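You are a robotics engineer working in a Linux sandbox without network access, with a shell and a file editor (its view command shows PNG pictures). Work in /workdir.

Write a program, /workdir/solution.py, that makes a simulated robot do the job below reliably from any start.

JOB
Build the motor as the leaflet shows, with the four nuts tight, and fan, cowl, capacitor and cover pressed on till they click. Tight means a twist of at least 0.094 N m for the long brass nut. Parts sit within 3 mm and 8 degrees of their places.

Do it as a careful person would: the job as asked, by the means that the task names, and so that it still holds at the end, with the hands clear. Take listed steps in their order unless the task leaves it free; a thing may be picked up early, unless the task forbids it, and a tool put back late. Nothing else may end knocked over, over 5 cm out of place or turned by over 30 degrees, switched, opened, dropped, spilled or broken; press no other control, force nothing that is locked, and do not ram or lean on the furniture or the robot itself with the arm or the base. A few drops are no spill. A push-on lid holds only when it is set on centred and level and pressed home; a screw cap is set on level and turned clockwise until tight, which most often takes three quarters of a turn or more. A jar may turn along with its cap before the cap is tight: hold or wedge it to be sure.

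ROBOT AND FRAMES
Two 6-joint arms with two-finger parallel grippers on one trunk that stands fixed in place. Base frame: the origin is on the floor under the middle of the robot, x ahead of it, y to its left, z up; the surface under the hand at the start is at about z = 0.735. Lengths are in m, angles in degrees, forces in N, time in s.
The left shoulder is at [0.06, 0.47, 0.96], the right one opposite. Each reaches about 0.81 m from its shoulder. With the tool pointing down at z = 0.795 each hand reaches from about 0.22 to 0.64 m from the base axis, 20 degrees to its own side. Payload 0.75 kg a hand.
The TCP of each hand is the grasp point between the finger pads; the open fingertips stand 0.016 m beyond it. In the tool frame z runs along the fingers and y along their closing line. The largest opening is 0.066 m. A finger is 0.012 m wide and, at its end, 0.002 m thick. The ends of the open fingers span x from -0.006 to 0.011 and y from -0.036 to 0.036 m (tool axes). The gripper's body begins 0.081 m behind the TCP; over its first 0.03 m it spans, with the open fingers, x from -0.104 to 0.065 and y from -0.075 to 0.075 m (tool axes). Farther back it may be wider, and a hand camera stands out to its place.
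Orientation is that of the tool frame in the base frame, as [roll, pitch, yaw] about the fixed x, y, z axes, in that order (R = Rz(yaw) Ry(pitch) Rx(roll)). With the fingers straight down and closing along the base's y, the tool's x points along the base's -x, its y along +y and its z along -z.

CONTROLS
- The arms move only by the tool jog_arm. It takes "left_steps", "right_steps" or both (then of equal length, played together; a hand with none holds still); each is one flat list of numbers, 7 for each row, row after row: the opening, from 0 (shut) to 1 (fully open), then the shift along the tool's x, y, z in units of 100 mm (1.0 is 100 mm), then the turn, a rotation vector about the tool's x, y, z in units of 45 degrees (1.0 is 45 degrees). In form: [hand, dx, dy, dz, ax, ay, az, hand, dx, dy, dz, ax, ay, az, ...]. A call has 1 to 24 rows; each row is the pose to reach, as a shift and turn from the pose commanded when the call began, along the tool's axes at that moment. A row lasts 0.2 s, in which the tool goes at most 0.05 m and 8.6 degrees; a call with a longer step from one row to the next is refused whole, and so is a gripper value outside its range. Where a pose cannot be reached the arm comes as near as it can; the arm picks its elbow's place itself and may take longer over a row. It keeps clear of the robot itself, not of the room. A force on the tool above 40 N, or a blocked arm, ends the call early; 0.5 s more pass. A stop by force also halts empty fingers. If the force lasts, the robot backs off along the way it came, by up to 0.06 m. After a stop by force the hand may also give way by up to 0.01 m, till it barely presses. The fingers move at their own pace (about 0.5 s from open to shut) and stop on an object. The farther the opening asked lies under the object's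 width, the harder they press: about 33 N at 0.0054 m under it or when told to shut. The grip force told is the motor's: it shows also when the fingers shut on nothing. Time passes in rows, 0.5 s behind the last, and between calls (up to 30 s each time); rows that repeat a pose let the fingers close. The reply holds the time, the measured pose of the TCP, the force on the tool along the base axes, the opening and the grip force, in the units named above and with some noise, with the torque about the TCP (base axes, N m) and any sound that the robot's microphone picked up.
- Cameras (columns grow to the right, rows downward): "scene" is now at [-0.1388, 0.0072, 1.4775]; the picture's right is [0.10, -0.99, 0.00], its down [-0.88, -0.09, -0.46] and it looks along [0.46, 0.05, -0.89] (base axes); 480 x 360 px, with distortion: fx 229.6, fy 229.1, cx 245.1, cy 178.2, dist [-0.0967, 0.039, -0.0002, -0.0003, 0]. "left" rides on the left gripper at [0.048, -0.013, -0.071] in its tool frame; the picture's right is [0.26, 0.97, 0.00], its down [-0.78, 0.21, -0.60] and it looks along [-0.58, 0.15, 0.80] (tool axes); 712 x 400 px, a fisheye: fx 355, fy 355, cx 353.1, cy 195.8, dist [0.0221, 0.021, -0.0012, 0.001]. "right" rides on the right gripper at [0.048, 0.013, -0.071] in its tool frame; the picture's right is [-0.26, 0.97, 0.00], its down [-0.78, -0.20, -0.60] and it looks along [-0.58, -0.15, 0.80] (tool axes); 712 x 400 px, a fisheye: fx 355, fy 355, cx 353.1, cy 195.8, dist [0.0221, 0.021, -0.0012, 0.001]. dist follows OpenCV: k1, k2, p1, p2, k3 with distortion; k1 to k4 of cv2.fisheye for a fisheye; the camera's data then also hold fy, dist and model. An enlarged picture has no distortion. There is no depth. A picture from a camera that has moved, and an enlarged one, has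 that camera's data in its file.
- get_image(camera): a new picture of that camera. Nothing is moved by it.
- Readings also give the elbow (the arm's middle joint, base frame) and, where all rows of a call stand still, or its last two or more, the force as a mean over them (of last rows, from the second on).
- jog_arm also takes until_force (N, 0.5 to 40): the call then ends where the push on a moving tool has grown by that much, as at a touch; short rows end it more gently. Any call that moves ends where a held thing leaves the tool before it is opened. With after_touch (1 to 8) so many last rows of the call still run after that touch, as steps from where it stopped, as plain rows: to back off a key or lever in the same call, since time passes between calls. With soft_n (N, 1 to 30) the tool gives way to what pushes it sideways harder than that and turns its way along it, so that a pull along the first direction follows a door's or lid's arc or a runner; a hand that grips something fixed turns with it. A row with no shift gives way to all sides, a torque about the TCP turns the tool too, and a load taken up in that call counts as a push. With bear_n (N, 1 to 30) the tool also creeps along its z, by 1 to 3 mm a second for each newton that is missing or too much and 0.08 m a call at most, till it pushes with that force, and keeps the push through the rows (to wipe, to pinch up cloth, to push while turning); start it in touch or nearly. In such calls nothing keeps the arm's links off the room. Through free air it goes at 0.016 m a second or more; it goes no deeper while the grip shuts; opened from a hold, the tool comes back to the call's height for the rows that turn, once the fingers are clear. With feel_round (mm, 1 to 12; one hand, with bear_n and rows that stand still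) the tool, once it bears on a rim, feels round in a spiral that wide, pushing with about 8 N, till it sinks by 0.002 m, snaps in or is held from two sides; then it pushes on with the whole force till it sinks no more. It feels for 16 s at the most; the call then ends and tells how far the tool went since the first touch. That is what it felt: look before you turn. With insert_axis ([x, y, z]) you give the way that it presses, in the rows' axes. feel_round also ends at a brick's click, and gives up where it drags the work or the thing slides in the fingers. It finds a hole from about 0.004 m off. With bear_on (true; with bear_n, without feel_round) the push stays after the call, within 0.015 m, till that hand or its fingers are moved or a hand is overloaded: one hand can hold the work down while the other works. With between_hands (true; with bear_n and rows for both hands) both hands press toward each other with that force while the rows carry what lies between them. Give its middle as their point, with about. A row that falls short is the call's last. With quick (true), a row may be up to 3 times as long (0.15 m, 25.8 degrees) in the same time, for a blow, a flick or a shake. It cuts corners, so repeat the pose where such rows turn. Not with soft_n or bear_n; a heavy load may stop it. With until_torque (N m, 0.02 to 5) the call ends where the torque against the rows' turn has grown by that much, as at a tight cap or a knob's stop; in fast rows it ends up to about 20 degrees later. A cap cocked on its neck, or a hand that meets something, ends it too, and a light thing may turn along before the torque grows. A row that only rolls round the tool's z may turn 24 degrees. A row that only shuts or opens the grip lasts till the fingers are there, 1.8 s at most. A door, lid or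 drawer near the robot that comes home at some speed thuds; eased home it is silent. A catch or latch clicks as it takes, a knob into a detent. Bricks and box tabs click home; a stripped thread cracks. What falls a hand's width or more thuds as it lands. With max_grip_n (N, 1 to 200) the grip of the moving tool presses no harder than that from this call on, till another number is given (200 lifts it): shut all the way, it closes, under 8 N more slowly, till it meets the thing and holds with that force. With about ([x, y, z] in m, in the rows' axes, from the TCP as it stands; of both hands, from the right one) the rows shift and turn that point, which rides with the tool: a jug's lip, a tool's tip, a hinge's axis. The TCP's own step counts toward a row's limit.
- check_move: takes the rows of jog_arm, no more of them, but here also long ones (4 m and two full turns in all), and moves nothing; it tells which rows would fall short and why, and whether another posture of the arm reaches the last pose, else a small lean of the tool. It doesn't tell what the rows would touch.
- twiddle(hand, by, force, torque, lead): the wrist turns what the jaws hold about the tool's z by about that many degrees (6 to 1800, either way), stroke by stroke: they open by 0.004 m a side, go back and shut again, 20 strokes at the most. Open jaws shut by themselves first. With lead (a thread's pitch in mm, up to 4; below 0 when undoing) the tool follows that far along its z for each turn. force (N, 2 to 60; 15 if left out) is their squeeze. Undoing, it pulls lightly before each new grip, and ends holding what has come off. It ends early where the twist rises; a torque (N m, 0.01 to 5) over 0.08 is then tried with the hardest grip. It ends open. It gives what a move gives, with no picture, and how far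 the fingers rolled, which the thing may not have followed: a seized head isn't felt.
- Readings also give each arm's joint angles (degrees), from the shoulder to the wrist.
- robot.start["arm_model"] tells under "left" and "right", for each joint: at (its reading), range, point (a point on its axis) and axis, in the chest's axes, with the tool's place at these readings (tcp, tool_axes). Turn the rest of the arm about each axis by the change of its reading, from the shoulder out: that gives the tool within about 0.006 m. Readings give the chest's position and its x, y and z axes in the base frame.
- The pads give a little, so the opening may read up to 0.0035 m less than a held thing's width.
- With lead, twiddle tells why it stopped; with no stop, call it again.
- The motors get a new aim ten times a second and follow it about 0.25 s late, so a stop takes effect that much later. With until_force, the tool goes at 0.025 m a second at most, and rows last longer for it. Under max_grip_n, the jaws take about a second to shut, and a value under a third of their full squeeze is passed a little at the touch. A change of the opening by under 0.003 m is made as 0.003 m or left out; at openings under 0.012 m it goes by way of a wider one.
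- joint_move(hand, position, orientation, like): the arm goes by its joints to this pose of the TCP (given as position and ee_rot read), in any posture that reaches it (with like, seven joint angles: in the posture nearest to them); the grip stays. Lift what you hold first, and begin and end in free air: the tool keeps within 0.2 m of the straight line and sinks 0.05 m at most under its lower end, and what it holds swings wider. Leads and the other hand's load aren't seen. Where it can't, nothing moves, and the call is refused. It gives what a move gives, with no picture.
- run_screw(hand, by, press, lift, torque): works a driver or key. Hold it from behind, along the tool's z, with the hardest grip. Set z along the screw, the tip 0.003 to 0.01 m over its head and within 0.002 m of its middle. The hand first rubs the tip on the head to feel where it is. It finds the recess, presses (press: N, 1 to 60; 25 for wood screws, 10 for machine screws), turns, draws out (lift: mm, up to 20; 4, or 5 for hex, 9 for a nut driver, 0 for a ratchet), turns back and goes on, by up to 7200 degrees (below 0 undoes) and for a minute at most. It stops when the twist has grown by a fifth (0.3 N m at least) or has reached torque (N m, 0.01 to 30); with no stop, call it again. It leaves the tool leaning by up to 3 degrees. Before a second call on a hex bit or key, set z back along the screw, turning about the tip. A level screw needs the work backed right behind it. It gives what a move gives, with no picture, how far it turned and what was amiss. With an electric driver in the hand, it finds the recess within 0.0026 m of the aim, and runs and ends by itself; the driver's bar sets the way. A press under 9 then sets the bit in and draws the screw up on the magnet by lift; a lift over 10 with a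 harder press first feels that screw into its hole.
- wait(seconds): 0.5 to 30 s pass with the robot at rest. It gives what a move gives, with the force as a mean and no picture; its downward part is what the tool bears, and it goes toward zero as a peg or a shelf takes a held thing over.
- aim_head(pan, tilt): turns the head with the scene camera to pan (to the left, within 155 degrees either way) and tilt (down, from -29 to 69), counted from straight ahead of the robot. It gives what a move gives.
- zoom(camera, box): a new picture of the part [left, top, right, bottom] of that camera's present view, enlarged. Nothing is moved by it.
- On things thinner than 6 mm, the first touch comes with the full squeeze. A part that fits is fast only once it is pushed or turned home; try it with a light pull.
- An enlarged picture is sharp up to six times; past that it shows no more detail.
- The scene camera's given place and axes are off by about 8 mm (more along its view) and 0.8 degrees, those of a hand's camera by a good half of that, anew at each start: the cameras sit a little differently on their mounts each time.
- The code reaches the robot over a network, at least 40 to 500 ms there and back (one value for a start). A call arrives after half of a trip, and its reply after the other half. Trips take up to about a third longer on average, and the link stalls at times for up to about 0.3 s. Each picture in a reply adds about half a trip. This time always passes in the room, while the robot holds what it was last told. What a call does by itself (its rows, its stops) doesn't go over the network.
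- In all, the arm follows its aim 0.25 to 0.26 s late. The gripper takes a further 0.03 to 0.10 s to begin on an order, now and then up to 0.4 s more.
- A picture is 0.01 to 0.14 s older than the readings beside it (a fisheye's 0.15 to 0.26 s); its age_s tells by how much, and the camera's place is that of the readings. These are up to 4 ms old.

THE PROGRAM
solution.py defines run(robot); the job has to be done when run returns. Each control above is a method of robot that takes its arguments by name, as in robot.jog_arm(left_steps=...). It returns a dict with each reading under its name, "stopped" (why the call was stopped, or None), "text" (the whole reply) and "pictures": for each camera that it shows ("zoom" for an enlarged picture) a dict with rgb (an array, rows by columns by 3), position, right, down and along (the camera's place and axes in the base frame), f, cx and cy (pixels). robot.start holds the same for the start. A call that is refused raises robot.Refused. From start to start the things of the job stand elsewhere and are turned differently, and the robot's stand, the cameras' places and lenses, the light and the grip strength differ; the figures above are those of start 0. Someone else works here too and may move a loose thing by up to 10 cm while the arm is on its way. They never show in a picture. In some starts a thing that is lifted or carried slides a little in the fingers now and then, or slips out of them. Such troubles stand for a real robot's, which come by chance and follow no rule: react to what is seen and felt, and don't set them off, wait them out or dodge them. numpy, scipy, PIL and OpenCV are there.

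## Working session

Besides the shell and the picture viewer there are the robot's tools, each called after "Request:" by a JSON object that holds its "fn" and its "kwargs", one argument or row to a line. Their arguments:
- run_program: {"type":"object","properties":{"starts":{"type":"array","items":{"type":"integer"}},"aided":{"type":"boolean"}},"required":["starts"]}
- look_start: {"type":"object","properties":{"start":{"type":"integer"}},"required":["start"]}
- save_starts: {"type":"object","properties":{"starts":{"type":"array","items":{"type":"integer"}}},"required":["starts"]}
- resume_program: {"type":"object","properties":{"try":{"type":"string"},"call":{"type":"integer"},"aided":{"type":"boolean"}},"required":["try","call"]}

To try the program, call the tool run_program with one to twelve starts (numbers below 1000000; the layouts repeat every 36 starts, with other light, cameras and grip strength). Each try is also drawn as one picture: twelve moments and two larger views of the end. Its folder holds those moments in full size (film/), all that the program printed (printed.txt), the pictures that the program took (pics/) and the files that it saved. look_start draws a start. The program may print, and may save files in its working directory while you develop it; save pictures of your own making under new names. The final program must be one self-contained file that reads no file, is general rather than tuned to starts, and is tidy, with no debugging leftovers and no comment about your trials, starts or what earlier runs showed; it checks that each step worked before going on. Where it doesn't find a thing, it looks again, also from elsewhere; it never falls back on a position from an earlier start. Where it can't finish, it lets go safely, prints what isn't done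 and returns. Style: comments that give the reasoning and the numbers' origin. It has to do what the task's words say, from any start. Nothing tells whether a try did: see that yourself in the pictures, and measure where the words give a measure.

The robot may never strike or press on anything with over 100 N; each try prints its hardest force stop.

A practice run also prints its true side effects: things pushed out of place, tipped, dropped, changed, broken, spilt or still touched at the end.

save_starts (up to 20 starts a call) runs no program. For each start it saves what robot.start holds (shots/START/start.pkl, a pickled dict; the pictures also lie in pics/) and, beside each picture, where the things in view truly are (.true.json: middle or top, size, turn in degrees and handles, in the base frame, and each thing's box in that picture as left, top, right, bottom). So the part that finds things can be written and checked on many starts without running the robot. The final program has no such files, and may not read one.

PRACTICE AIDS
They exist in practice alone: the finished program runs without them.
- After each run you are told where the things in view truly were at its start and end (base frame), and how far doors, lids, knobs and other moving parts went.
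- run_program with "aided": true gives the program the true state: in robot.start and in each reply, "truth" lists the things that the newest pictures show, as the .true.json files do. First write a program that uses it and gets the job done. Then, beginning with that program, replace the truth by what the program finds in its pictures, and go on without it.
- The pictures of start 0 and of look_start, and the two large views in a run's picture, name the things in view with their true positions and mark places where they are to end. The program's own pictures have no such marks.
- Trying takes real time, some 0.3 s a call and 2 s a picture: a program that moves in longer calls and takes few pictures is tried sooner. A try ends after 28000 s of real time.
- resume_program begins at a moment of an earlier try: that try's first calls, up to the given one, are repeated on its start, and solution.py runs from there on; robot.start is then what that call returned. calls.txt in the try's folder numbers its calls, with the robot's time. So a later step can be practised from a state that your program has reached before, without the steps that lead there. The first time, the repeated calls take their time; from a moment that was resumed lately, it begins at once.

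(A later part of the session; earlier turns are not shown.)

```bash
cd /workdir && cat src/m4_arm.py src/m1_geom.py
```

```text
# ---------------------------------------------------------------- the arms
# All poses from here on are in the bench frame: origin on the motor's axis at the tray's top, axes
# along the motor base's edges.

class Trouble(Exception):
    """A step did not go as planned."""


class Link:
    """The robot, with its latest readings."""

    def __init__(self, robot):
        self.robot, self.readings = robot, robot.start
        self.clicked = False  # a push fit has been heard to go home, and not to come apart since
        self.thudded = False  # something has been heard to land after a long fall

    def call(self, control, **arguments):
        try:
            reply = getattr(self.robot, control)(**arguments)
        except self.robot.Refused as refusal:
            raise Trouble(f"{control} was refused: {refusal}") from refusal
        if "left_position" in reply:
            self.readings = reply
        heard = reply.get("heard", "")
        self.clicked = "pop" not in heard and (self.clicked or "snap" in heard or "click" in heard)
        self.thudded |= "thud" in heard
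        odd = {k: v for k, v in reply.items() if k not in self.robot.start and k != "truth" and not any(w in k for w in ("allow a turn", "it has an f", "mean force", "taken", "stops so far"))}  # DEV
        if odd: print("   !", control, odd)  # DEV
        return reply

    def picture(self, camera, box=None):
        if box is None:
            return self.call("get_image", camera=camera)["pictures"][camera]
        return self.call("zoom", camera=camera, box=[int(round(x)) for x in box])["pictures"]["zoom"]


class Geometry:
    """Where a hand truly is for given joint readings.

    The readings are off by a constant for each joint; besides, the arm's foot and the fingers sit a
    little beside their nominal places. These 18 numbers are fitted to views of the motor base.
    """

    SPREAD = np.r_[[3 * DEG] * 6, [15 * MM] * 3, 0.6 * DEG, 0.6 * DEG, 2 * DEG, [1 * MM] * 3, [0.4 * DEG] * 3]

    def __init__(self, side, stand):
        self.side, self.stand, self.fixes = side, stand, []
        self._set(np.zeros(18))

    def _set(self, numbers):
        self.numbers, shoulder = numbers, pose(SHOULDER[self.side])
        self.foot = self.stand @ nudged(shoulder, numbers[6:12]) @ inverse(shoulder)
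        self.shoulder, self.tip = apply(self.foot, SHOULDER[self.side]), nudged(np.eye(4), numbers[12:])

    def tool(self, q):
        return self.foot @ forward(self.side, q + self.numbers[:6]) @ self.tip

    def joints(self, T):
        q = joints_for(self.side, inverse(self.foot) @ T @ inverse(self.tip))
        return None if q is None else q - self.numbers[:6]

    def add_fix(self, q, T):
        """Refit with one more observation: the tool was at T when the joints read q."""
        self.fixes.append((q, T))
        weight = np.ones(len(self.fixes))

        def misses(numbers):
            self._set(numbers)
            # A fix is good to about 0.2 mm and 0.06 degrees.
            return np.array([difference(self.tool(a), b) for a, b in self.fixes]) / np.repeat([0.2 * MM, 0.06 * DEG], 3)

        numbers = self.numbers
        for round_ in range(4):
            now = misses(numbers)
            if round_ > 1 and len(self.fixes) > 3:
                weight = 1 / (1 + (now ** 2).mean(1) / 4)
            J = np.stack([(misses(numbers + d) - now) / 1e-6 for d in 1e-6 * np.eye(18)], -1) * weight[:, None, None]
            J, now = J.reshape(-1, 18), (now * weight[:, None]).ravel()
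            numbers = numbers - np.linalg.solve(J.T @ J + np.diag(self.SPREAD ** -2), J.T @ now + numbers / self.SPREAD ** 2)
        self._set(numbers)


class Arm:
    """One arm, moved in terms of its joints, because that is where its friction acts."""

    # A joint stays put until its command is this far ahead (half the dead band, measured by reversing it).
    PLAY = np.array([0.30, 0.72, 0.42, 0.08, 0.09, 0.22]) * DEG
    STIFFNESS = np.array([43, 140, 170, 60, 70, 10])  # N m per radian
    FIRMNESS = np.array([43, 270, 230, 90, 100, 13])
    RANGE = np.array([[-174, -103, 14, -174, 0, -174], [174, 69.9, 177, 174, 125, 174]]) * DEG
    JAWS = 0.066

    def __init__(self, link, side):
        self.link, self.side, self.geometry = link, side, None
        self.aim, self.way, self.opening = self.q, np.zeros(6), 1.0
        self.in_step = False  # whether `aim` is exactly what the robot was last told
        self.offset = np.zeros(3)  # what the last fine approach had to add to its command
        self.lens = View(link.robot.start["pictures"][side])
        self.given_eye = inverse(self.read) @ self.lens.given
        self.eye = self.given_eye  # the camera's true pose in the tool frame
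        self.load, self.plan = None, None  # the part in the fingers, and what is to be done with it
        self.held, self.gripped = None, 0.0  # its pose in the tool frame, and the jaws' width on it

    def reading(self, name):
        return self.link.readings[f"{self.side}_{name}"]

    @property
    def read(self):
        return pose(self.reading("position"), Rotation.from_euler("xyz", self.reading("ee_rot"), degrees=True).as_matrix())

    @property
    def q(self):
        return joints_for(self.side, self.read, np.inf)

    @property
    def tool(self):
        return self.geometry.tool(self.q)

    @property
    def width(self):
        return self.reading("gripper_width")

    @property
    def borne(self):
        """The upward force on the tool."""
        return self.reading("contact_force")[2]

    def sag(self, q, weight=None):
        """The middle of each joint's dead band: how far gravity pulls it from its command (fitted to readings)."""
        weight = (self.load.kind.weight if self.load else 0) if weight is None else weight
        upper, fore = np.sin(q[1] + CRANK), np.sin(q[1] + q[2])
        J, R = jacobian(self.side, q), forward(self.side, q)[:3, :3]
        hand, housing = (-np.cross(J[3:].T, R[:, k])[:, 2] for k in (2, 0))
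        own = (np.array([0, 0.97 * upper + 0.52 * fore, 0.62 * fore, 0, 0, 0])
               + hand * [0, 0.07, 0.13, 0.31, 0.35, 0] + housing * [0, 0, 0, -0.12, 0, 0.53])
        return own * DEG - weight * J[2] / self.STIFFNESS

    def jump(self, q):
        """Go to joint angles by the robot's own move, after which the command is known exactly."""
        T = forward(self.side, q)
        self.link.call("joint_move", hand=self.side, position=T[:3, 3].tolist(), like=list(self.reading("joint angles")),
                       orientation=Rotation.from_matrix(T[:3, :3]).as_euler("xyz", degrees=True).tolist())
        self.aim, self.in_step = q, True

    def drive(self, aims, openings=None, **options):
        """Command the joints through `aims`, a row or more each."""
        path, jaws = [self.aim], [self.opening]
        for aim, opening in zip(np.clip(aims, *self.RANGE), openings or [self.opening] * len(aims)):
            step = difference(forward(self.side, aim), forward(self.side, path[-1]))
            parts = 1 + int(max(np.linalg.norm(step[:3]) / 0.046, np.linalg.norm(step[3:]) / (8.4 * DEG)))
            path += list(np.linspace(path[-1], aim, parts + 1)[1:])
            jaws += [opening] * parts
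        while len(path) > 1:
            back = inverse(forward(self.side, path[0]))
            steps = [difference(back @ forward(self.side, aim), np.eye(4)) for aim in path[1:25]]
            rows = [float(x) for opening, step in zip(jaws[1:], steps) for x in (opening, *step[:3] / 0.1, *step[3:] / (45 * DEG))]
            reply = self.link.call("jog_arm", **{self.side + "_steps": rows}, **options)
            stop = reply["stopped"]
            if not stop and "out of reach" in reply["text"]:
                self.in_step = False
                stop = "out of reach" if np.abs(self.q - path[len(steps)]).max() > 4 * DEG else None
            if stop:
                # The command is now the pose at the stop, from which the arm has sagged till friction held it.
                sag = self.sag(self.q)
                self.aim, self.way, self.in_step = self.q - sag + np.clip(sag, -self.PLAY, self.PLAY), np.zeros(6), False
                if "left the tool" not in stop:
                    raise Trouble(f"the {self.side} arm was stopped: {stop}")
                # This is also said of a part that only slid, or that settles after it was let go: the jaws will tell.
                row = min([int(number) for number in re.findall(r"row (\d+)", stop)] + [len(steps)])
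                return self.drive(path[row:], jaws[row:], **options)
            path, jaws = path[len(steps):], jaws[len(steps):]
            self.aim, self.opening = path[0], jaws[0]
            if self.load and self.width < 0.6 * self.gripped - 0.4 * MM:
                self.lose_load()

    def lose_load(self):
        part, self.load = self.load, None
        part.pose = pose((self.tool @ self.held)[:3, 3] * [1, 1, 0])
        raise Trouble(f"the {part.kind.name} has slipped out of the fingers")

    def aims_for(self, path, before=None):
        """Commands that lead each joint by its play in the direction that it is to go."""
        aims, before = [], self.q if before is None else before
        for q in path:
            self.way = np.where(np.abs(q - before) > 0.008 * DEG, np.sign(q - before), self.way)
            aims.append(q - self.sag(q) + self.PLAY * self.way)
            before = q
        return aims

    def follow(self, path, hold=0):
        """Move along a list of joint angles."""
        aims = self.aims_for(path)
        self.drive(aims + aims[-1:] * hold)

    def posture(self, T):
        """Joint angles for T; a pose just beyond the arm's reach is drawn in a little."""
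        inward = unit(self.geometry.shoulder - apply(T, [0, 0, -WRIST_TO_TCP]))
        for nearer in np.arange(0, 13, 2) * MM:
            q = self.geometry.joints(shifted(T, nearer * inward))
            if q is not None and q[2] > 19 * DEG:
                return q
        raise Trouble(f"out of the {self.side} arm's reach")

    def swing(self, q, hold=0):
        """Go to joint angles `q`, slowly at both ends, so that the arm neither flings its load nor overshoots."""
        start = self.q
        poses = [forward(self.side, a) for a in np.linspace(start, q, 6)]
        steps = np.array([difference(a, b) for a, b in zip(poses[1:], poses)])
        rows = 2 + int(1.3 * max(np.linalg.norm(steps[:, :3], axis=1).sum() / 0.046,
                                 np.linalg.norm(steps[:, 3:], axis=1).sum() / (8.2 * DEG)))
        self.follow([start + (q - start) * share for share in eased(rows)], hold)

    def glide(self, T, step=15 * MM, hold=0):
        """Go to T along a straight line, in rows of about `step` metres."""
        start = self.tool
        way = difference(T, start)
        rows = 1 + int(max(np.linalg.norm(way[:3]) / step, np.linalg.norm(way[3:]) / (5 * DEG)))
        self.follow([self.posture(blend(start, T, share)) for share in eased(rows)], hold)

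    def run_along(self, T, way, stations):
        """Pass through T shifted by each of `stations` (mm) along `way`; the first is where the hand is meant to be now."""
        path = [self.posture(shifted(T, self.offset + station * MM * way)) for station in stations]
        # A joint that hardly moves gets little lead, or it would be pulled along.
        self.way = np.tanh((path[-1] - path[0]) / abs(stations[-1] - stations[0]) / (0.006 * DEG))
        self.drive([q - self.sag(q) + self.PLAY * self.way for q in path[1:]])

    def close_in(self, T, point, way=UP, within=0.6 * MM, depth_counts=0.0):
        """Bring `point` (tool frame) to where it is with the tool at T, coming from the direction `way`.

        Small corrections from rest drown in the joints' friction. So the hand comes on a slight slant that keeps
        every big joint going one way, learns its offset on the first half, and starts over if it ends too far off.
        """
        target = apply(T, point)
        aside = np.cross(UP, unit((target - self.geometry.shoulder) * [1, 1, 0]))
        across = unit(np.cross(aside, way))
        slants = [way + 0.11 * (aside * (1 if (apply(self.tool, point) - target) @ aside > 0 else -1) + k * across) for k in (0, 1, -1)]
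        end, starts = self.posture(T), [self.posture(shifted(T, 12 * MM * slant)) for slant in slants]
        slant = slants[np.argmax([min(2 * abs(q - end)[1], abs(q - end)[2], 0.9 * DEG) for q in starts])]
        self.offset = np.zeros(3)
        for attempt in range(4):
            self.glide(shifted(T, self.offset + 26 * MM * slant), 10 * MM)
            self.run_along(T, slant, (26, 22.5, 19.5, 17, 15, 14))
            first = apply(self.tool, point) - target - 14 * MM * slant
            if attempt == 0:
                self.offset -= 0.6 * first
            self.run_along(T, slant, (14, 11, 8.5, 6, 4, 2.3, 1, 0))
            miss = apply(self.tool, point) - target
            self.link.robot.note("close_in", first=first, miss=miss, axes=np.array([aside, across, way]), slant=slant, q=self.q, side=self.side, attempt=attempt, offset=self.offset.copy())  # DEV
            if miss @ way > 7 * MM:
                self.glide(shifted(T, 26 * MM * slant), 10 * MM)
                raise Trouble(f"something is in the {self.side} hand's way")
            if np.linalg.norm(miss - (1 - depth_counts) * (miss @ way) * way) < within * (1 + attempt / 3):
                return
            self.offset -= 0.5 * miss

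    def bear(self, point, force):
        """Command the joints so far past their angles that `point` (tool frame) presses down with `force` newtons."""
        q = self.q
        J, lever = jacobian(self.side, q), forward(self.side, q)[:3, :3] @ point
        torque = -force * (J[2] + np.cross(J[3:].T, lever)[:, 2])
        self.way = np.clip(torque / self.FIRMNESS / self.PLAY, -1, 1)
        aim = q - self.sag(q, 0) + torque / self.FIRMNESS + self.PLAY * self.way
        self.drive(list(np.linspace(self.aim, aim, 4)[1:]) + [aim])

    def set_jaws(self, width, **options):
        self.drive([self.aim], [float(np.clip(width / self.JAWS, 0, 1))], **options)

    def look(self, at=None, size=0.05):
        """A picture from the hand camera: all of it, or an enlarged square of `size` metres about a point."""
        box = None
        if at is not None:
            lens, (height, width) = self.lens, self.lens.rgb.shape[:2]
            lens.camera = self.tool @ self.eye
            half = float(np.clip(size * lens.pixels_per_metre(at) / 2, width / 12, height / 2 - 1))
            middle = np.clip(lens.project(at)[0], half, [width - half, height - half])
            box = [*(middle - half), *(middle + half)]
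        view = View(self.link.picture(self.side, box))
        view.q = joints_for(self.side, view.given @ inverse(self.given_eye), np.inf)
        view.tool = self.geometry.tool(view.q)
        view.camera = view.tool @ self.eye
        view.blockers = [(hand_solids(self.width), view.tool)]
        return view

    def find_fingers(self):
        """Measure how the camera sits on the hand, from the fingers' outlines at two openings; returns whether they showed."""
        self.link.call("wait", seconds=0.5)
        items = []
        for width in (self.JAWS, 0.6 * self.JAWS):
            self.set_jaws(width)
            self.link.call("wait", seconds=0.5)
            view = View(self.link.picture(self.side, [180, 40, 530, 390]))
            view.camera = self.given_eye = inverse(self.read) @ view.given
            items.append((view, fingers(self.width)))
        self.set_jaws(self.JAWS)
        for view, _ in items:
            view.camera = self.given_eye
        guesses = [pose(self.given_eye[:3, 2] * depth * MM) for depth in range(-12, 13, 2)]
        T, _ = seek(*items[0], guesses, 12 * MM, 0.5 * MM, level=False)
        T, agree = fit(items, T, np.repeat([10 * MM, 0.4 * DEG], 3), np.array([2, 1.5, 1, 0.6, 0.4, 0.4]) * MM, np.eye(4))
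        self.eye = inverse(T) @ self.given_eye
        return agree > 0.7


def eased(rows):
    """Shares of a way for each of so many rows: a slow start and a slow end."""
    t = np.arange(1, rows + 1) / rows
    return t - 0.3 * np.sin(2 * np.pi * t) / (2 * np.pi) - 0.25 * np.sin(4 * np.pi * t) / (4 * np.pi)
import copy
import itertools
import re

import cv2
import numpy as np
from scipy.spatial.distance import cdist
from scipy.spatial.transform import Rotation

MM = 0.001
DEG = np.pi / 180
UP = np.array([0.0, 0.0, 1.0])


# ---------------------------------------------------------------- poses

def rot_x(a):
    c, s = np.cos(a), np.sin(a)
    return np.array([[1, 0, 0], [0, c, -s], [0, s, c]])


def rot_y(a):
    c, s = np.cos(a), np.sin(a)
    return np.array([[c, 0, s], [0, 1, 0], [-s, 0, c]])


def rot_z(a):
    c, s = np.cos(a), np.sin(a)
    return np.array([[c, -s, 0], [s, c, 0], [0, 0, 1]])


def rot(vector):
    return cv2.Rodrigues(np.asarray(vector, float))[0]


def rot_vector(R):
    return Rotation.from_matrix(R).as_rotvec()


def unit(v):
    v = np.asarray(v, float)
    return v / np.maximum(np.linalg.norm(v, axis=-1, keepdims=True), 1e-12)


def wrap(angle, period=2 * np.pi):
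    return (angle + period / 2) % period - period / 2


def pose(p=(0, 0, 0), R=None):
    T = np.eye(4)
    T[:3, 3] = p
    if R is not None:
        T[:3, :3] = R
    return T


def inverse(T):
    return pose(-T[:3, :3].T @ T[:3, 3], T[:3, :3].T)


def apply(T, points):
    return np.asarray(points, float) @ T[:3, :3].T + T[:3, 3]


def shifted(T, by):
    return pose(T[:3, 3] + by, T[:3, :3])


def nudged(T, step):
    """T shifted by step[:3] and turned about its own origin by step[3:], both in the outer axes."""
    return pose(T[:3, 3] + step[:3], rot(step[3:]) @ T[:3, :3])


def difference(A, B):
    """The step that nudges B into A."""
    return np.r_[A[:3, 3] - B[:3, 3], rot_vector(A[:3, :3] @ B[:3, :3].T)]


def blend(A, B, share):
    return nudged(A, share * difference(B, A))


def tilt_of(T):
    return np.arccos(np.clip(T[2, 2], -1, 1))


def yaw_of(T):
    return np.arctan2(T[1, 0] - T[0, 1], T[0, 0] + T[1, 1])


def tool_axes(heading, lean, over=False):
    """The tool leaning from straight down toward `heading`, its closing line level.

    With `over` it is rolled by half a turn, so that the hand camera looks from above.
    """
    return rot_z(heading) @ rot_y(np.pi - lean) @ rot_z(np.pi * over)


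# ---------------------------------------------------------------- the arm's kinematics
# Lengths as robot.start["arm_model"] gives them. The upper arm has a sideways offset, hence CRANK.

UPPER_ARM, FOREARM, WRIST_TO_TCP, CRANK = 0.30585, 0.300, 0.1997, 11.227 * DEG
SHOULDER = {"left": np.array([0.06, 0.47, 0.96]), "right": np.array([0.06, -0.47, 0.96])}


def forward(side, q):
    upper, fore = q[1] + CRANK, q[1] + q[2]
    wrist = SHOULDER[side] + rot_z(q[0]) @ [UPPER_ARM * np.sin(upper) + FOREARM * np.sin(fore), 0,
                                            UPPER_ARM * np.cos(upper) + FOREARM * np.cos(fore)]
    R = rot_z(q[0]) @ rot_y(fore) @ rot_z(q[3]) @ rot_y(q[4]) @ rot_z(q[5])
    return pose(wrist + WRIST_TO_TCP * R[:, 2], R)


def joints_for(side, T, beyond=0.0):
    """The elbow-up joint angles for a tool pose, or None where the arm is too short (by more than `beyond`)."""
    w = T[:3, 3] - WRIST_TO_TCP * T[:3, 2] - SHOULDER[side]
    if np.linalg.norm(w) > UPPER_ARM + FOREARM + beyond:
        return None
    c = np.clip((w @ w - UPPER_ARM ** 2 - FOREARM ** 2) / (2 * UPPER_ARM * FOREARM), -1, 1)
    bend, waist = np.arccos(c), np.arctan2(w[1], w[0])
    upper = np.arctan2(np.hypot(w[0], w[1]), w[2]) - np.arctan2(FOREARM * np.sin(bend), UPPER_ARM + FOREARM * c)
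    M = (rot_z(waist) @ rot_y(upper + bend)).T @ T[:3, :3]
    return np.array([waist, upper - CRANK, bend + CRANK, np.arctan2(M[1, 2], M[0, 2]),
                     np.arccos(np.clip(M[2, 2], -1, 1)), np.arctan2(M[2, 1], -M[2, 0])])


def jacobian(side, q):
    T = forward(side, q)
    return np.column_stack([difference(forward(side, q + d), T) / 1e-5 for d in 1e-5 * np.eye(6)])
```

```bash
cd /workdir && sed -n 1,330p src/m5_plan.py
```

```text
# ---------------------------------------------------------------- room for the hand

FINGERTIP = np.array([3.6, 0, 16]) * MM  # midway between the fingers' ends, in the tool frame
# Joint ranges with a margin; the elbow and the wrist's pitch are kept off their straight, singular positions.
LIMITS = np.array([[-170, -95, 26, -165, 10, -165], [170, 70, 160, 165, 112, 165]]) * DEG


def within_limits(q):
    # With the hand rolled over, its housing meets the forearm some 32 degrees sooner.
    return q is not None and (q >= LIMITS[0]).all() and (q <= LIMITS[1]).all() and q[4] <= LIMITS[1, 4] + 32 * DEG * np.cos(q[5])


def box_points(low, high, spacing):
    axes = [np.linspace(a, b, 2 + int((b - a) / spacing)) for a, b in zip(low, high)]
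    grid = np.stack(np.meshgrid(*axes, indexing="ij"), -1).reshape(-1, 3)
    return grid[((grid == low) | (grid == high)).any(1)] * MM


def finger_points():
    """Points on the finger at +y when shut: a wedge that grows toward the hand."""
    points = []
    for back in np.r_[0:20:2.5, 20:98:4]:
        grown = min(back, 68)
        x0, x1, y0, y1 = min(-3, -1.25 - 0.39 * grown), max(10.5, 8.5 + 0.24 * grown), 0.099 * grown, 2.1 + 0.437 * grown
        xs, ys = np.linspace(x0, x1, 3 + int((x1 - x0) / 4)), np.linspace(y0, y1, 2 + int((y1 - y0) / 4))
        points += [(x, y, 16 - back) for x in xs for y in ys if x in (x0, x1) or y in (y0, y1)]
    return np.array(points) * MM


FINGER_POINTS = finger_points()
# Rail, camera and the housing opposite it, as the robot's description bounds them.
BODY_POINTS = np.vstack([box_points((-28, -75, -111), (28, 75, -81), 6), box_points((28, -23, -105), (65, 23, -68), 6),
                         box_points((-104, -24, -135), (-28, 24, -84), 10), box_points((-35, -35, -230), (35, 35, -111), 18)])


def hand_points(width):
    finger = FINGER_POINTS + [0, width / 2, 0]
    return np.vstack([finger, finger * [1, -1, 1], BODY_POINTS])


def floor_under(points, margin=3 * MM):
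    on_tray = (points[..., :2] > np.array(TRAY[0]) * MM - margin) & (points[..., :2] < np.array(TRAY[1]) * MM + margin)
    return np.where(on_tray.all(-1), 0, TABLE)


class Bench:
    """What stands where."""

    def __init__(self, stand):
        self.parts = []
        self.base = np.eye(4)  # the motor base's pose; it creeps on the tray while it is worked on
        self.ceiling = TABLE  # during a search, anything may stand anywhere up to this height
        self.spare = None  # a kind of which one more part is sought, as one that is fitted may have left its place
        self.daring = 0.0  # the hand's model is ample, so as a last resort this much is added to the room for it
        # The robot's own platform overhangs the near edge (the robot keeps 15 mm off it); the leaflet stands behind.
        self.fixed = [(BASE, self.base), (FIXTURES, np.eye(4)), (Shape().prism(rectangle(300, 900, 0, (-107, 0)), 770, 848), stand),
                      (Shape().prism(rectangle(50, 500, 0, (50, 0)), -20, 400), pose([0.25, 0, 0], rot_y(12 * DEG)))]

    def solids(self, but=()):
        return [(BASE, self.base)] + [(p.kind.shape, p.pose) for p in self.parts if p not in but]

    def loose(self, kind=None):
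        return [p for p in self.parts if not p.fitted and kind in (None, p.kind)]

    def missing(self, kind):
        return KIT[kind] + (kind is self.spare) - sum(part.kind is kind for part in self.parts)

    def motor(self, but=()):
        """The base with all that is fitted, as one shape in the bench frame."""
        shape = Shape().add(BASE, self.base)
        for part in self.parts:
            if part.fitted and part not in but:
                shape.add(part.kind.shape, part.pose)
        return shape

    def shift_motor(self, X):
        self.base[:] = X @ self.base
        for part in self.parts:
            if part.fitted:
                part.pose = X @ part.pose

    def prop_near(self, points, reach):
        """Is there anything within reach of these points that a part could lean on, be it the tray's edge?"""
        return ((floor_under(points, reach) == 0).any() and (floor_under(points, -reach) < 0).any()
                or any(shape.distance(apply(inverse(T), points), 2 * reach).min() < reach for shape, T in self.solids() + self.fixed[1:2]))

    def room(self, points, but=(), floor=True):
        """The least distance from points to anything on the bench; 30 mm stands for any more."""
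        gap = min(30 * MM, (points[:, 2] - np.maximum(floor_under(points), self.ceiling)).min() if floor else np.inf)
        low = points[points[:, 2] < 0.2]
        for shape, T in self.fixed:
            gap = min(gap, shape.distance(apply(inverse(T), low), gap).min(initial=gap))
        for part in self.parts:
            if part not in but:
                near = low[np.linalg.norm(low - part.middle, axis=1) < part.kind.size + gap]
                if len(near):
                    gap = min(gap, part.kind.shape.distance(apply(inverse(part.pose), near), gap).min())
        return gap + self.daring


# ---------------------------------------------------------------- choosing grasps

def azimuth(arm, point):
    way = point - arm.geometry.shoulder
    return np.arctan2(way[1], way[0])


def rest_joints(side):
    """The hand drawn back to its own side, above everything and out of the head camera's way."""
    return joints_for(side, pose(SHOULDER[side] + [0.28, 0, 0.10], tool_axes(0, 0)))


def lies(T):
    return tilt_of(T) > 60 * DEG


class Grasp:
    """The tool's pose in a part's frame, with the pads' distance when shut on it and when open.

    `twist` turns the part's frame as it rests into its frame as it is held. With `skew`, the hand is turned about the
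    vertical from square to a lying part, which it then pinches corner to corner.
    """

    def __init__(self, kind, heading, lean, width, ahead, height, twist=np.eye(4), cost=0.0, skew=0.0):
        R = tool_axes(heading, lean)
        if kind.flat:  # a leaning finger touches with its lower corner, so that little of it reaches below the grip
            self.pad = FINGERTIP + [4.4 * MM * min(1, lean / (25 * DEG)), 0, 0]
        else:  # square to a round part's axis, the fingertips have to pass its widest place
            self.pad = FINGERTIP - UP * (4 if width < 40 * MM else 1.5) * MM * max(0, 4 * abs(np.sin(lean)) - 3)
        self.tool = pose(rot_z(heading) @ [ahead, 0, height] - R @ self.pad, R)
        if skew:
            self.tool = pose(kind.middle, rot(rot_z(heading) @ [skew, 0, 0])) @ shifted(self.tool, -kind.middle)
        self.heading, self.lean, self.height, self.twist, self.cost = heading, lean, height, twist, cost
        self.style, self.shaky = (lean, width, ahead, height, skew), ahead != 0 or abs(lean) > 61 * DEG and kind.weight > 3
        self.least, self.width = width, width * np.cos(skew) + kind.height * abs(np.sin(skew))
        self.wide = min(Arm.JAWS, self.width + 12 * MM)
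        self.loose = min(Arm.JAWS, self.width + 5 * MM)


class Tamp(Grasp):
    """The fingertips, `width` apart, on a part's top. When they lean, they touch it with their lowest corners."""

    def __init__(self, kind, lean, width):
        super().__init__(kind, 0, lean, width, 0, kind.height)
        self.pad = FINGERTIP + [6.5 * MM * min(1, lean / (8 * DEG)), 0, 0]
        self.tool[:3, 3] = kind.height * UP - self.tool[:3, :3] @ self.pad
        self.loose = width


def grasps(kind, T, makeshift, stays_lying):
    """The grasps that come at a part at T from above: the usual ones, or else makeshifts for a part in a bad place."""
    holds, heights, twists, skews = kind.holds, [kind.grip], [np.eye(4)], [0]
    leans = np.arange(0, 61 if tilt_of(T) < 5 * DEG else 91, 2.5 if makeshift else 5)
    if lies(T):
        leans = np.arange(-150, 151, 5 if makeshift else 10)
        if kind is not ROTOR:  # held near its middle, it does not swing
            heights = [0.65 * kind.height, 0.5 * kind.height][:1 + makeshift]
        if kind is NUT:  # it lies on a flat, so it is taken across the corners; and either end may be the top
            holds, twists = [(30, 14.9, 0)], [np.eye(4), pose([0, 0, kind.height], rot_x(np.pi))]
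            if makeshift and stays_lying:  # close to the tray's edge, the jaws have to shut along that
                leans, heights, skews = np.arange(50, 131, 10), np.linspace(0.25, 0.75, 5) * kind.height, np.arange(-75, 91, 15) * DEG
    elif kind is NUT and T[2, 3] < TABLE / 2 and makeshift:  # on the table it may stand close to the tray's edge
        heights = [15 * MM]
    elif T[2, 3] < 4 * MM:  # off its holder, a thin ring cannot be reached under
        heights = [max(kind.grip, 0.4 * MM)]
    if makeshift and not lies(T):
        if kind in (COVER, NUT):  # the jaws square it up as they shut
            twists = [pose(R=rot_z(angle * DEG)) for angle in (range(-20, 21, 10) if kind is COVER else range(-25, 31, 5))]
        elif not kind.fold or kind is SHIELD:  # friction holds it by a chord on the near side, up to 10 degrees off
            holds = [(None, width * np.cos(angle), -width / 2 * np.sin(angle)) for _, width, _ in holds for angle in np.array([0, 5, 10]) * DEG]
    for (heading, width, ahead), lean, twist in itertools.product(holds, leans * DEG, twists):
        for turn in (np.arange(0, 360, 7.5 if heading is None else 360 / kind.fold) + (heading or 0)) * DEG:
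            up = T[2, :3] @ twist[:3, :3] @ tool_axes(turn, lean)
            if up[2] < -0.45 and abs(up[1]) < (0.15 if lies(T) else 0.45):
                cost = (max(np.arccos(min(-up[2], 1)), 0 if lies(T) else lean) / (30 * DEG)) ** 2
                cost += makeshift * (1 + (3 * abs(yaw_of(twist)) if twist[2, 2] > 0 else 0) + (30 * -ahead / width if heading is None else 0))
                for height, skew in itertools.product(heights, skews):
                    yield Grasp(kind, turn, lean, width * MM, ahead * MM, height, twist, cost + abs(np.sin(2 * skew)), skew)


def backed(T, by):
    return shifted(T, -by * T[:3, 2])


def strain(arm, poses):
    """How awkward the postures for these tool poses are; infinite if one cannot be reached."""
    worst = 0.0
    for T in poses:
        q = arm.geometry.joints(T)
        if not within_limits(q) or np.linalg.norm((T[:3, 3] - arm.geometry.shoulder)[:2]) < 0.16:  # or it would meet its own arm
            return np.inf
        # The hand follows its command badly near the shoulder's stop, with a nearly straight elbow or wrist, and
        # with a much rolled forearm.
        _, shoulder, elbow, roll, pitch, spin = q / DEG
        worst = max(worst, max(0, shoulder - 67) / 2 + max(0, 52 - elbow) / 11 + max(0, 34 - elbow) / 6
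                    + max(0, 30 - pitch) / 12 + (roll / 70) ** 2 + (spin / 160) ** 2)
    return worst


def can_lift(arm, q, weight, margin=0.2):
    """The shoulder's motor is at its limit when gravity pulls the joint 2.5 degrees from its command."""
    return q is not None and (not weight or arm.sag(q, weight)[1] < (2.5 - margin) * DEG)


def crowding(gap, enough, least):
    return np.inf if gap < least else 6 * max(0, 1 - gap / enough) ** 2


LOOK_FROM = 45 * MM  # how far the open hand stands back from a part to look at it


def approach(bench, arm, part, T, grasp):
    """The cost of getting the open hand round a part to T, and whether it has to come straight down for that."""
    hand = hand_points(grasp.wide)
    at_grasp = apply(T, hand)
    # The finger's points lie 2 mm outside its true corners, so they may seem to touch the floor.
    if ((at_grasp[:, 2] - floor_under(at_grasp)).min() < (-2 if part.kind.flat else 0.5 - 2.5 * np.sin(tilt_of(T))) * MM
            or part.kind.shape.distance(apply(grasp.tool, hand)).min() < 1.5 * MM):
        return np.inf, False

    def cramp(poses):
        return max(crowding(bench.room(apply(X, hand), [part], floor=False), 10 * MM, 2.5 * MM) + strain(arm, [X]) for X in poses)

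    there = cramp([T, shifted(T, 15 * MM * UP)])
    if there == np.inf:
        return there, False
    return min((max(there, cramp([backed(T, LOOK_FROM / 2), backed(T, LOOK_FROM)])), False),
               (max(there, cramp([shifted(T, 30 * MM * UP)])) + 2.5, True))


def way_out(bench, arm, part, T, grasp):
    """The shortest level shift after which a part taken with the tool at T can be raised, or None.

    A heavy part far out has to be drawn nearer first, and one beside the robot's platform away from it.
    """
    points = np.vstack([hand_points(grasp.width)[::2], apply(inverse(grasp.tool), part.kind.hull)])

    def clear(shifts):
        return all(bench.room(apply(shifted(T, shift), points), [part], floor=False) > 2 * MM for shift in shifts)

    weight = part.kind.weight
    for margin, far in itertools.product((0.2, 0.05) if weight else [0], np.arange(0, 201, 20) * MM):
        for turn in np.array([180, 160, 200, 135, 225, 90, 270, 45, 315, 0] if far else [0]) * DEG:
            shift = rot_z(azimuth(arm, T[:3, 3]) + turn) @ [far, 0, 0]
            q = arm.geometry.joints(shifted(T, shift + 25 * MM * UP))
            if (within_limits(q) and can_lift(arm, q, weight, margin)
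                    and clear(shift * gone / far + (3 if weight else 15) * MM * UP for gone in np.arange(20 * MM, far + MM, 10 * MM))
                    and clear(shift + height * MM * UP for height in (40, 70, 100))):
                return shift
    return None


def place_crowding(bench, part, grasp, poses, rise):
    hand = hand_points(grasp.loose)
    gap = 30 * MM
    # The fingertips may end just above what the part sits on, so the test begins a little higher.
    for T, height in itertools.product(poses, np.linspace(3.5 * MM, rise, 2 + int(rise / (20 * MM)))):
        gap = min(gap, bench.room(apply(shifted(T, height * UP), hand), [part]))
        if gap < 1 * MM:
            break
    return crowding(gap, 5 * MM, 1 * MM)


class Goal:
    """A place for a part on `site`, with the heights (mm) of its foot: clear of everything, first able to touch,
    where it is let go, and home.

    `within`: how well it has to be aimed. `caught`: once below this it cannot go astray. `slack`: how far above home
    it may stay. `fold`: the symmetry of the fit, as for a Kind. `tamps`: the openings with which fingertips can press
    on the part. `clicks`: it is a push fit. `onto`: the goal of a part that it goes over, and that may lean.
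    `gently`: it is eased in by sight, not by feel. `jams`: the tilt (degrees) from which a press on its middle is no use.
    """

    def __init__(self, site, kind, at, clear, entry, release, home, within=0.9, caught=None, slack=1.2, fold=0, tamps=(),
                 clicks=False, onto=None, gently=False, jams=90):
        self.site, self.kind, self.at, self.fold = site, kind, np.array(at) * MM, fold
        self.clear, self.entry, self.release, self.home = clear * MM, entry * MM, release * MM, home * MM
        self.within, self.caught, self.slack = within * MM, (caught or max(entry - 2.5, release + 2)) * MM, slack * MM
        self.tamps, self.clicks, self.onto, self.gently, self.jams = tamps, clicks, onto, gently, jams * DEG
        self.part, self.plan, self.stuck = None, None, False  # the part that has been let go here, and how
        self.lying = False

    def pose(self, z, R=np.eye(3)):
        return self.site @ set_down(self.kind, R, self.at, z)

    def attitudes(self, grasp):
        """The ways in which the part may be turned here, each with a cost."""
        if self.fold and not isinstance(grasp, Tamp):
            return [(0.0, rot_z(yaw * DEG)) for yaw in np.arange(0, 360, 360 / self.fold)]
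        return [(0.0, rot_z(yaw * DEG - grasp.heading)) for yaw in np.arange(0, 360, 7.5)]

    def prospect(self, R):
        """What is still to be done for a part that is left here."""
        return 0.0


class Spot(Goal):
    """A free place on the tray where a part is set down, to be taken up again with a better grip.

    `outlook` gives the cost of going on from a resting pose.
    """

    def __init__(self, kind, at, lying, outlook):
        super().__init__(np.eye(4), kind, at / MM, 25, 0, 0, 0)
        self.lying, self.outlook, self.known = lying, outlook, {}

    def attitudes(self, grasp):
        # Let go at up to 0.6 of the angle at which it would tip over, a part rocks back upright.
        most = min(0.6 * np.arctan(min(self.kind.radius, 30 * MM) / (self.kind.height / 2)), 30 * DEG) * (self.kind is not NUT)
        tips = [(0, np.pi / 2), (0, -np.pi / 2)] if self.lying else [(3 * share ** 2, share * most) for share in {0, 0.5, 1} if most or not share]
        hinge = rot_z(grasp.heading) @ [0, 1, 0]
        return [(cost, rot_z(yaw - grasp.heading) @ rot(hinge * tip)) for cost, tip in tips
                for yaw in np.arange(0, 360, 30 if self.lying else 15) * DEG]

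    def rest(self, R):
        """The pose in which the part ends when let go in the attitude R."""
        return self.pose(0, on_side(self.kind, np.arctan2(R[1, 2], R[0, 2])) if self.lying else rot_z(yaw_of(R)))

    def prospect(self, R):
        key = round(np.arctan2(R[1, 2], R[0, 2]) / (30 * DEG)) % 12 if self.lying else 0
            self.known[key] = self.outlook(self.rest(R))


class Plan:
    """A way to move a part: it is taken (`from_above`, or along the fingers), drawn out by `drag` and left at `goal`
    in the attitude R."""

    def __init__(self, cost, part=None, goal=None, arm=None, grasp=None, R=None, from_above=False, drag=None):
```

```bash
cd /workdir && sed -n 331,640p src/m5_plan.py
```

```text
        self.cost, self.part, self.goal, self.arm, self.grasp, self.R = cost, part, goal, arm, grasp, R
        self.from_above, self.drag = from_above, drag
        self.trail = []  # where the part's foot was, step by step, on its last way down
        self.turned, self.trim = 0, 0.0  # at a nut: how many rows of a stroke are done, and the height added to the command

    def __bool__(self):
        return bool(self.cost < np.inf)

    @property
    def pick(self):
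        """The tool's pose as it takes the part."""
        return self.part.pose @ self.grasp.twist @ self.grasp.tool

    def tool(self, z, turn=0.0):
        """The tool's pose with the part at the height z, turned clockwise by `turn`."""
        return self.goal.pose(z, rot_z(-turn) @ self.R) @ self.grasp.tool


def cheapest(plans):
    return min(plans, key=lambda plan: plan.cost, default=Plan(np.inf))


def plan_placing(bench, arm, part, grasp, goal, heights=None, sweep=0.0):
    """The best way to have a part at a goal, given how it is held: at these heights, and turned by up to `sweep`."""
    options, heights = [], heights or [goal.release]
    for cost, R in goal.attitudes(grasp):
        there = [goal.pose(z, rot_z(-turn) @ R) @ grasp.tool for turn in sorted({0, sweep / 2, sweep}) for z in heights]
        above = goal.pose(goal.clear, R) @ grasp.tool
        cost += 2 * strain(arm, there + [above])
        if cost < np.inf:
            options.append((cost + 3 * (not can_lift(arm, arm.geometry.joints(above), part.kind.weight, 0.05)), R, there))
    best = Plan(np.inf)
    for cost, R, there in sorted(options, key=lambda option: option[0]):
        if cost >= best.cost:
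            break
        cost += place_crowding(bench, part, grasp, there, goal.clear - heights[0])
        if cost < best.cost:
            best = cheapest([best, Plan(cost + goal.prospect(R), part, goal, arm, grasp, R)])
    return best


def plan_touch(bench, arms, goal, grasp_at, heights, sweep=0.0):
    """The best way to get at the part that has been left at a goal; `grasp_at` gives the grasp for a lean."""
    best = Plan(np.inf)
    for lean, arm in itertools.product(np.arange(0, 61, 5) * DEG, arms):
        cost = (lean / (30 * DEG)) ** 2
        if cost < best.cost:
            plan = plan_placing(bench, arm, goal.part, grasp_at(lean), goal, heights, sweep)
            plan.cost += cost
            best = cheapest([best, plan])
    return best


def plan_move(bench, arms, part, start, goal, makeshift=False):
    """The best way to take a part from the pose `start` to a goal in one go."""
    options, placings, best = [], {}, Plan(np.inf)
    for grasp in grasps(part.kind, start, makeshift, goal.lying):
        T = start @ grasp.twist @ grasp.tool
        options += [(grasp.cost + strain(arm, [T]), arm, grasp, T) for arm in arms]
    for least, arm, grasp, T in sorted(options, key=lambda option: option[0]):
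        # Grasps that differ only by a turn which the goal allows are set down alike.
        key = (arm, grasp.style, round(grasp.heading / DEG, 1) % (360 / goal.fold) if goal.fold else 0)
        if least + (placings[key].cost if key in placings else 0) >= best.cost:
            continue
        cost, from_above = approach(bench, arm, part, T, grasp)
        if cost + grasp.cost >= best.cost:
            continue
        if key not in placings:
            placings[key] = plan_placing(bench, arm, part, grasp, goal)
        placing = placings[key]
        # A hold by a chord, or on a much tilted part, is good for a short way only.
        cost += grasp.cost + placing.cost + 8 * (not isinstance(goal, Spot) and grasp.shaky)
        drag = way_out(bench, arm, part, T, grasp) if cost < best.cost else None
        if drag is not None:
            R = placing.R @ rot_z(placing.grasp.heading - grasp.heading)
            best = cheapest([best, Plan(cost + np.linalg.norm(drag) / (60 * MM), part, goal, arm, grasp, R, from_above, drag)])
    return best


def room_on_tray(bench, part, lying):
    """A grid of places on the tray, and the gap that would stay round a part at each."""
    grid = np.array([(x, y, 15) for x in range(-140, 121, 20) for y in range(-380, 381, 20)]) * MM
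    room = np.min([shape.distance(apply(inverse(T), grid * [1, 1, level]), 0.2)
                   for shape, T in bench.solids([part]) + bench.fixed[1:3] for level in (0.1, 1)], axis=0)
    room = np.minimum(room, np.minimum(grid[:, :2] - np.array(TRAY[0]) * MM, np.array(TRAY[1]) * MM - grid[:, :2]).min(1) + 10 * MM)
    return grid, room - (part.kind.size if lying else part.kind.radius)


def free_spots(bench, part, arms, lying):
    """Places on the tray with room for a part and a leaning hand: the best near each arm, and the best for both."""
    grid, room = room_on_tray(bench, part, lying)
    # A hand that points down is at ease about 0.42 m from its shoulder, and at its end 0.2 m farther.
    beyond = [np.linalg.norm((grid - arm.geometry.shoulder)[:, :2], axis=1) - 0.42 for arm in arms]
    unease = [(far / 0.1) ** 2 + 30 * (far > 0.2) for far in beyond]
    tight = np.where(room > 12 * MM, (np.maximum(0, 70 * MM - room) / (20 * MM)) ** 2, np.inf)
    picks = {np.argmin(tight + cost) for cost in unease + [np.max(unease, axis=0)]}
    return [grid[k, :2] for k in picks if tight[k] < np.inf]


def plan_putting_down(bench, arm, grasp):
    """The nearest free place where an arm can set its load down just as it hangs."""
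    part = arm.load
    grid, room = room_on_tray(bench, part, lies(part.pose))
    for at in grid[np.argsort(np.linalg.norm(grid - part.middle, axis=1) + 20 * np.maximum(0, 20 * MM - room))]:
        R = rot_z(azimuth(arm, at) - azimuth(arm, part.middle)) @ part.pose[:3, :3]
        plan = Plan(0, part, Spot(part.kind, at[:2], lies(part.pose), None), arm, grasp, R)
        if strain(arm, [plan.tool(0), plan.tool(25 * MM)]) < np.inf and place_crowding(bench, part, grasp, [plan.tool(0)], 25 * MM) < np.inf:
            return plan
    raise Trouble(f"there is no place to set the {part.kind.name} down")


def plan_via_spot(bench, arms, part, goal, plan_to):
    """The best of the plans that `plan_to` gives for free spots, counting what then remains to reach the goal."""
    def onward(T):
        return 3 + (plan_move(bench, arms, part, T, goal).cost if goal else 0)

    def standing(at):
        return Spot(part.kind, at, False, onward)

    def lying(at):
        def outlook(T):
            cost = onward(T)
            return cost if cost < np.inf or not stands else 3 + plan_move(bench, arms, part, T, standing(at)).cost
        return Spot(part.kind, at, True, outlook)

    stands = part.kind is not ROTOR  # the rotor cannot stand on its tip
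    best = cheapest(plan_to(standing(at)) for at in free_spots(bench, part, arms, False) if stands)
    for at in free_spots(bench, part, arms, True) if part.kind.lies else ():
        best = best or plan_to(lying(at))
    return best


def plan_part(bench, arms, part, goal, good_enough):
    """The first move that brings a part to a goal: straight there if that is easy, else by way of a free spot."""
    best = Plan(np.inf)
    for makeshift in (False, True):
        def plan_to(target):
            return plan_move(bench, arms, part, part.pose, target, makeshift)

        if goal and best.cost > good_enough:
            best = cheapest([best, plan_to(goal)])
        if best.cost > good_enough:
            staged = plan_via_spot(bench, arms, part, goal, plan_to)
            best = staged if staged.cost < best.cost - 1 else best
        good_enough = 18
    return best


def plan_job(bench, arms, parts, goal, good_enough):
    """The first move toward getting one of the parts to a goal, be it to clear a neighbour out of the way."""
    best = cheapest(plan_move(bench, arms, part, part.pose, goal) for part in parts)
    for part in parts:
        if best.cost > good_enough:
            best = cheapest([best, plan_part(bench, arms, part, goal, good_enough)])
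    for part, other in itertools.product(parts, bench.loose()):
        if not best and other is not part and np.linalg.norm(other.middle - part.middle) < 0.15:
            bench.parts.remove(other)
            helps = plan_part(bench, arms, part, goal, 30)
            bench.parts.append(other)
            if helps:
                best = plan_part(bench, arms, other, None, 12)
    return best


# ---------------------------------------------------------------- ways through the air

def drawn_in(arm, T):
    """Joint angles for T, or for the nearest pose toward the shoulder to which the arm can lift its load."""
    toward = rot_z(azimuth(arm, T[:3, 3])) @ [1, 0, 0]
    for back in np.arange(0, 200, 10) * MM:
        q = arm.geometry.joints(shifted(T, -back * toward))
        if can_lift(arm, q, arm.load.kind.weight if arm.load else 0) and q[2] > LIMITS[0, 2]:
            return q
    return None


OPEN_HAND = hand_points(Arm.JAWS)[::12]


def arm_balls(arm, q=None):
    """An arm's hand and forearm as balls: a middle and a radius each."""
    q = arm.q if q is None else q
    tool = arm.geometry.tool(q)
    forearm = apply(tool, [0, 0, -WRIST_TO_TCP]) - np.linspace(0, FOREARM, 12)[:, None] * (rot_z(q[0]) @ rot_y(q[1] + q[2]) @ UP)
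    return np.vstack([np.c_[apply(tool, OPEN_HAND), np.zeros(len(OPEN_HAND))], np.c_[forearm, np.full(12, 30 * MM)]])


def apart(A, B):
    return (cdist(A[:, :3], B[:, :3]) - A[:, 3:] - B[:, 3]).min()


def passes(arm, start, end, balls):
    """Does an arm keep well clear of these balls as it swings from one set of joint angles to another?"""
    return all(apart(arm_balls(arm, q), balls) > 45 * MM for q in np.linspace(start, end, 13)[1:])


def route(bench, arm, goal, points, other):
    """Joint angles to swing through, so that `points` (tool frame) get to `goal` well clear of the bench and the `other` arm."""
    start, tool, balls = arm.q, arm.geometry.tool, arm_balls(other)

    def room_at(q):
        return min(bench.room(apply(tool(q), points), [arm.load]), apart(arm_balls(arm, q), balls) - 20 * MM)

    ends, ends_room = [apply(tool(q), points) for q in (start, goal)], [room_at(start), room_at(goal)]

    def spare(a, b):
        moved = np.linalg.norm(apply(tool(a), points) - apply(tool(b), points), axis=1).max()
        least = np.inf
        for q in np.linspace(a, b, 3 + int(moved / (12 * MM)))[1:-1]:
            P = apply(tool(q), points)
            # In a fast swing the hand strays by 15 mm; near the ends it is slow, and may be as near as the ends are.
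            needed = min(15 * MM, *(room - 1 * MM + 0.15 * np.linalg.norm(P - end, axis=1).max() for room, end in zip(ends_room, ends)))
            least = min(least, room_at(q) - needed)
            if least < -10 * MM:
                break
        return least

    def raised(q, by):
        return drawn_in(arm, shifted(tool(q), by * UP))

    def swung_up(q, by):  # a stretched arm rises only by its shoulder
        reach = np.linalg.norm((tool(q)[:3, 3] - arm.geometry.shoulder)[:2])
        return q - [0, by / reach, 0, 0, 0, 0] if can_lift(arm, q, arm.load.kind.weight if arm.load else 0, 0.05) else None

    def ways():
        lows, heights = [P[:, 2].min() for P in ends], np.array([60, 110, 160, 200, 260, 320]) * MM
        yield []
        for height, rises in itertools.product(heights, itertools.product((raised, swung_up), repeat=2)):
            yield [rise(q, height - low) for rise, q, low in zip(rises, (start, goal), lows) if height > low + 10 * MM]
        chance = np.random.default_rng(0)
        for height in np.tile(heights[3:], 14):  # out of a tight corner by some step aside, and then up
            steps = [arm.geometry.joints(shifted(tool(q), chance.uniform([-0.06, -0.06, 0], [0.03, 0.06, 0.06]))) for q in (start, goal)]
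            steps = [step if within_limits(step) else q for step, q in zip(steps, (start, goal))]
            yield [steps[0], *(swung_up(q, max(0, height - low)) for q, low in zip(steps, lows)), steps[1]]

    best = (-np.inf, None)
    for vias in ways():
        path, room = [start] + [q for q in vias if q is not None] + [goal], np.inf
        for a, b in zip(path, path[1:]):
            room = min(room, spare(a, b)) if room > best[0] else room
        if room >= 0:
            return path[1:]
        best = max(best, (room, path[1:]), key=lambda option: option[0])
    if best[0] < -6 * MM:
        raise Trouble(f"no clear way for the {arm.side} hand")
    return best[1]


# ---------------------------------------------------------------- places to look from

def hidden_share(bench, part, eye, blockers=()):
    """How much of a part's outline other things hide from an eye."""
    local = apply(inverse(part.pose), eye)
    P = part.kind.shape.outline(local)[0]
    P = apply(part.pose, P[~part.kind.shape.hides(P, local, 0.1 * MM)])
    return np.any([shape.hides(apply(inverse(T), P), apply(inverse(T), eye), -0.5 * MM)
                   for shape, T in [*bench.solids([part]), *blockers]], axis=0).mean()


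def viewpoint(bench, arm, part, blockers=(), keep_off=None, beside=None):
    """Joint angles from which the hand camera sees a part well, or None.

    `keep_off`: balls to stay away from, also on the way from rest. `beside`: another eye, from whose line of sight this one is to differ.
    """
    middle, options, hand = part.middle, [], hand_points(arm.JAWS)[::2]
    toward = azimuth(arm, middle)
    for turn, steep, far in itertools.product(np.arange(-75, 76, 15) * DEG, np.arange(20, 71, 10) * DEG, (0.15, 0.19, 0.24, 0.31)):
        sight = rot_z(toward + turn) @ [np.sin(steep), 0, -np.cos(steep)]
        eye = middle - sight * (far + part.kind.size)
        postures = []
        for off_axis in np.array([18, 30, 42]) * DEG:  # the camera sees between the fingers from 5 to 60 degrees
            R = tool_axes(toward + turn, steep - off_axis)
            T = pose(eye - R @ arm.eye[:3, 3], R)
            postures.append((strain(arm, [T]), off_axis, T))
        cost, _, T = min(postures, key=lambda posture: posture[:2])
        if cost < np.inf:
            cost = 0.4 * cost + 8 * far + np.abs(arm.geometry.joints(T) - arm.q).max() / 4
            if not part.kind.height:  # a patch of the bench shows best from above
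                cost += (steep / (35 * DEG)) ** 2
            if beside is not None:
                cost += 4 * (sight @ unit(middle - beside)) ** 2
            options.append((cost, T, eye))
    best = (np.inf, None)
    for cost, T, eye in sorted(options, key=lambda option: option[0]):
        if cost >= best[0]:
            break
        cost += 6 * hidden_share(bench, part, eye, blockers)
        if cost < best[0] and bench.room(apply(T, hand)) > 20 * MM:
            q = arm.geometry.joints(T)
            if keep_off is None or apart(arm_balls(arm, q), keep_off) > 55 * MM and passes(arm, rest_joints(arm.side), q, keep_off):
                best = (cost, q)
    return best[1]
```

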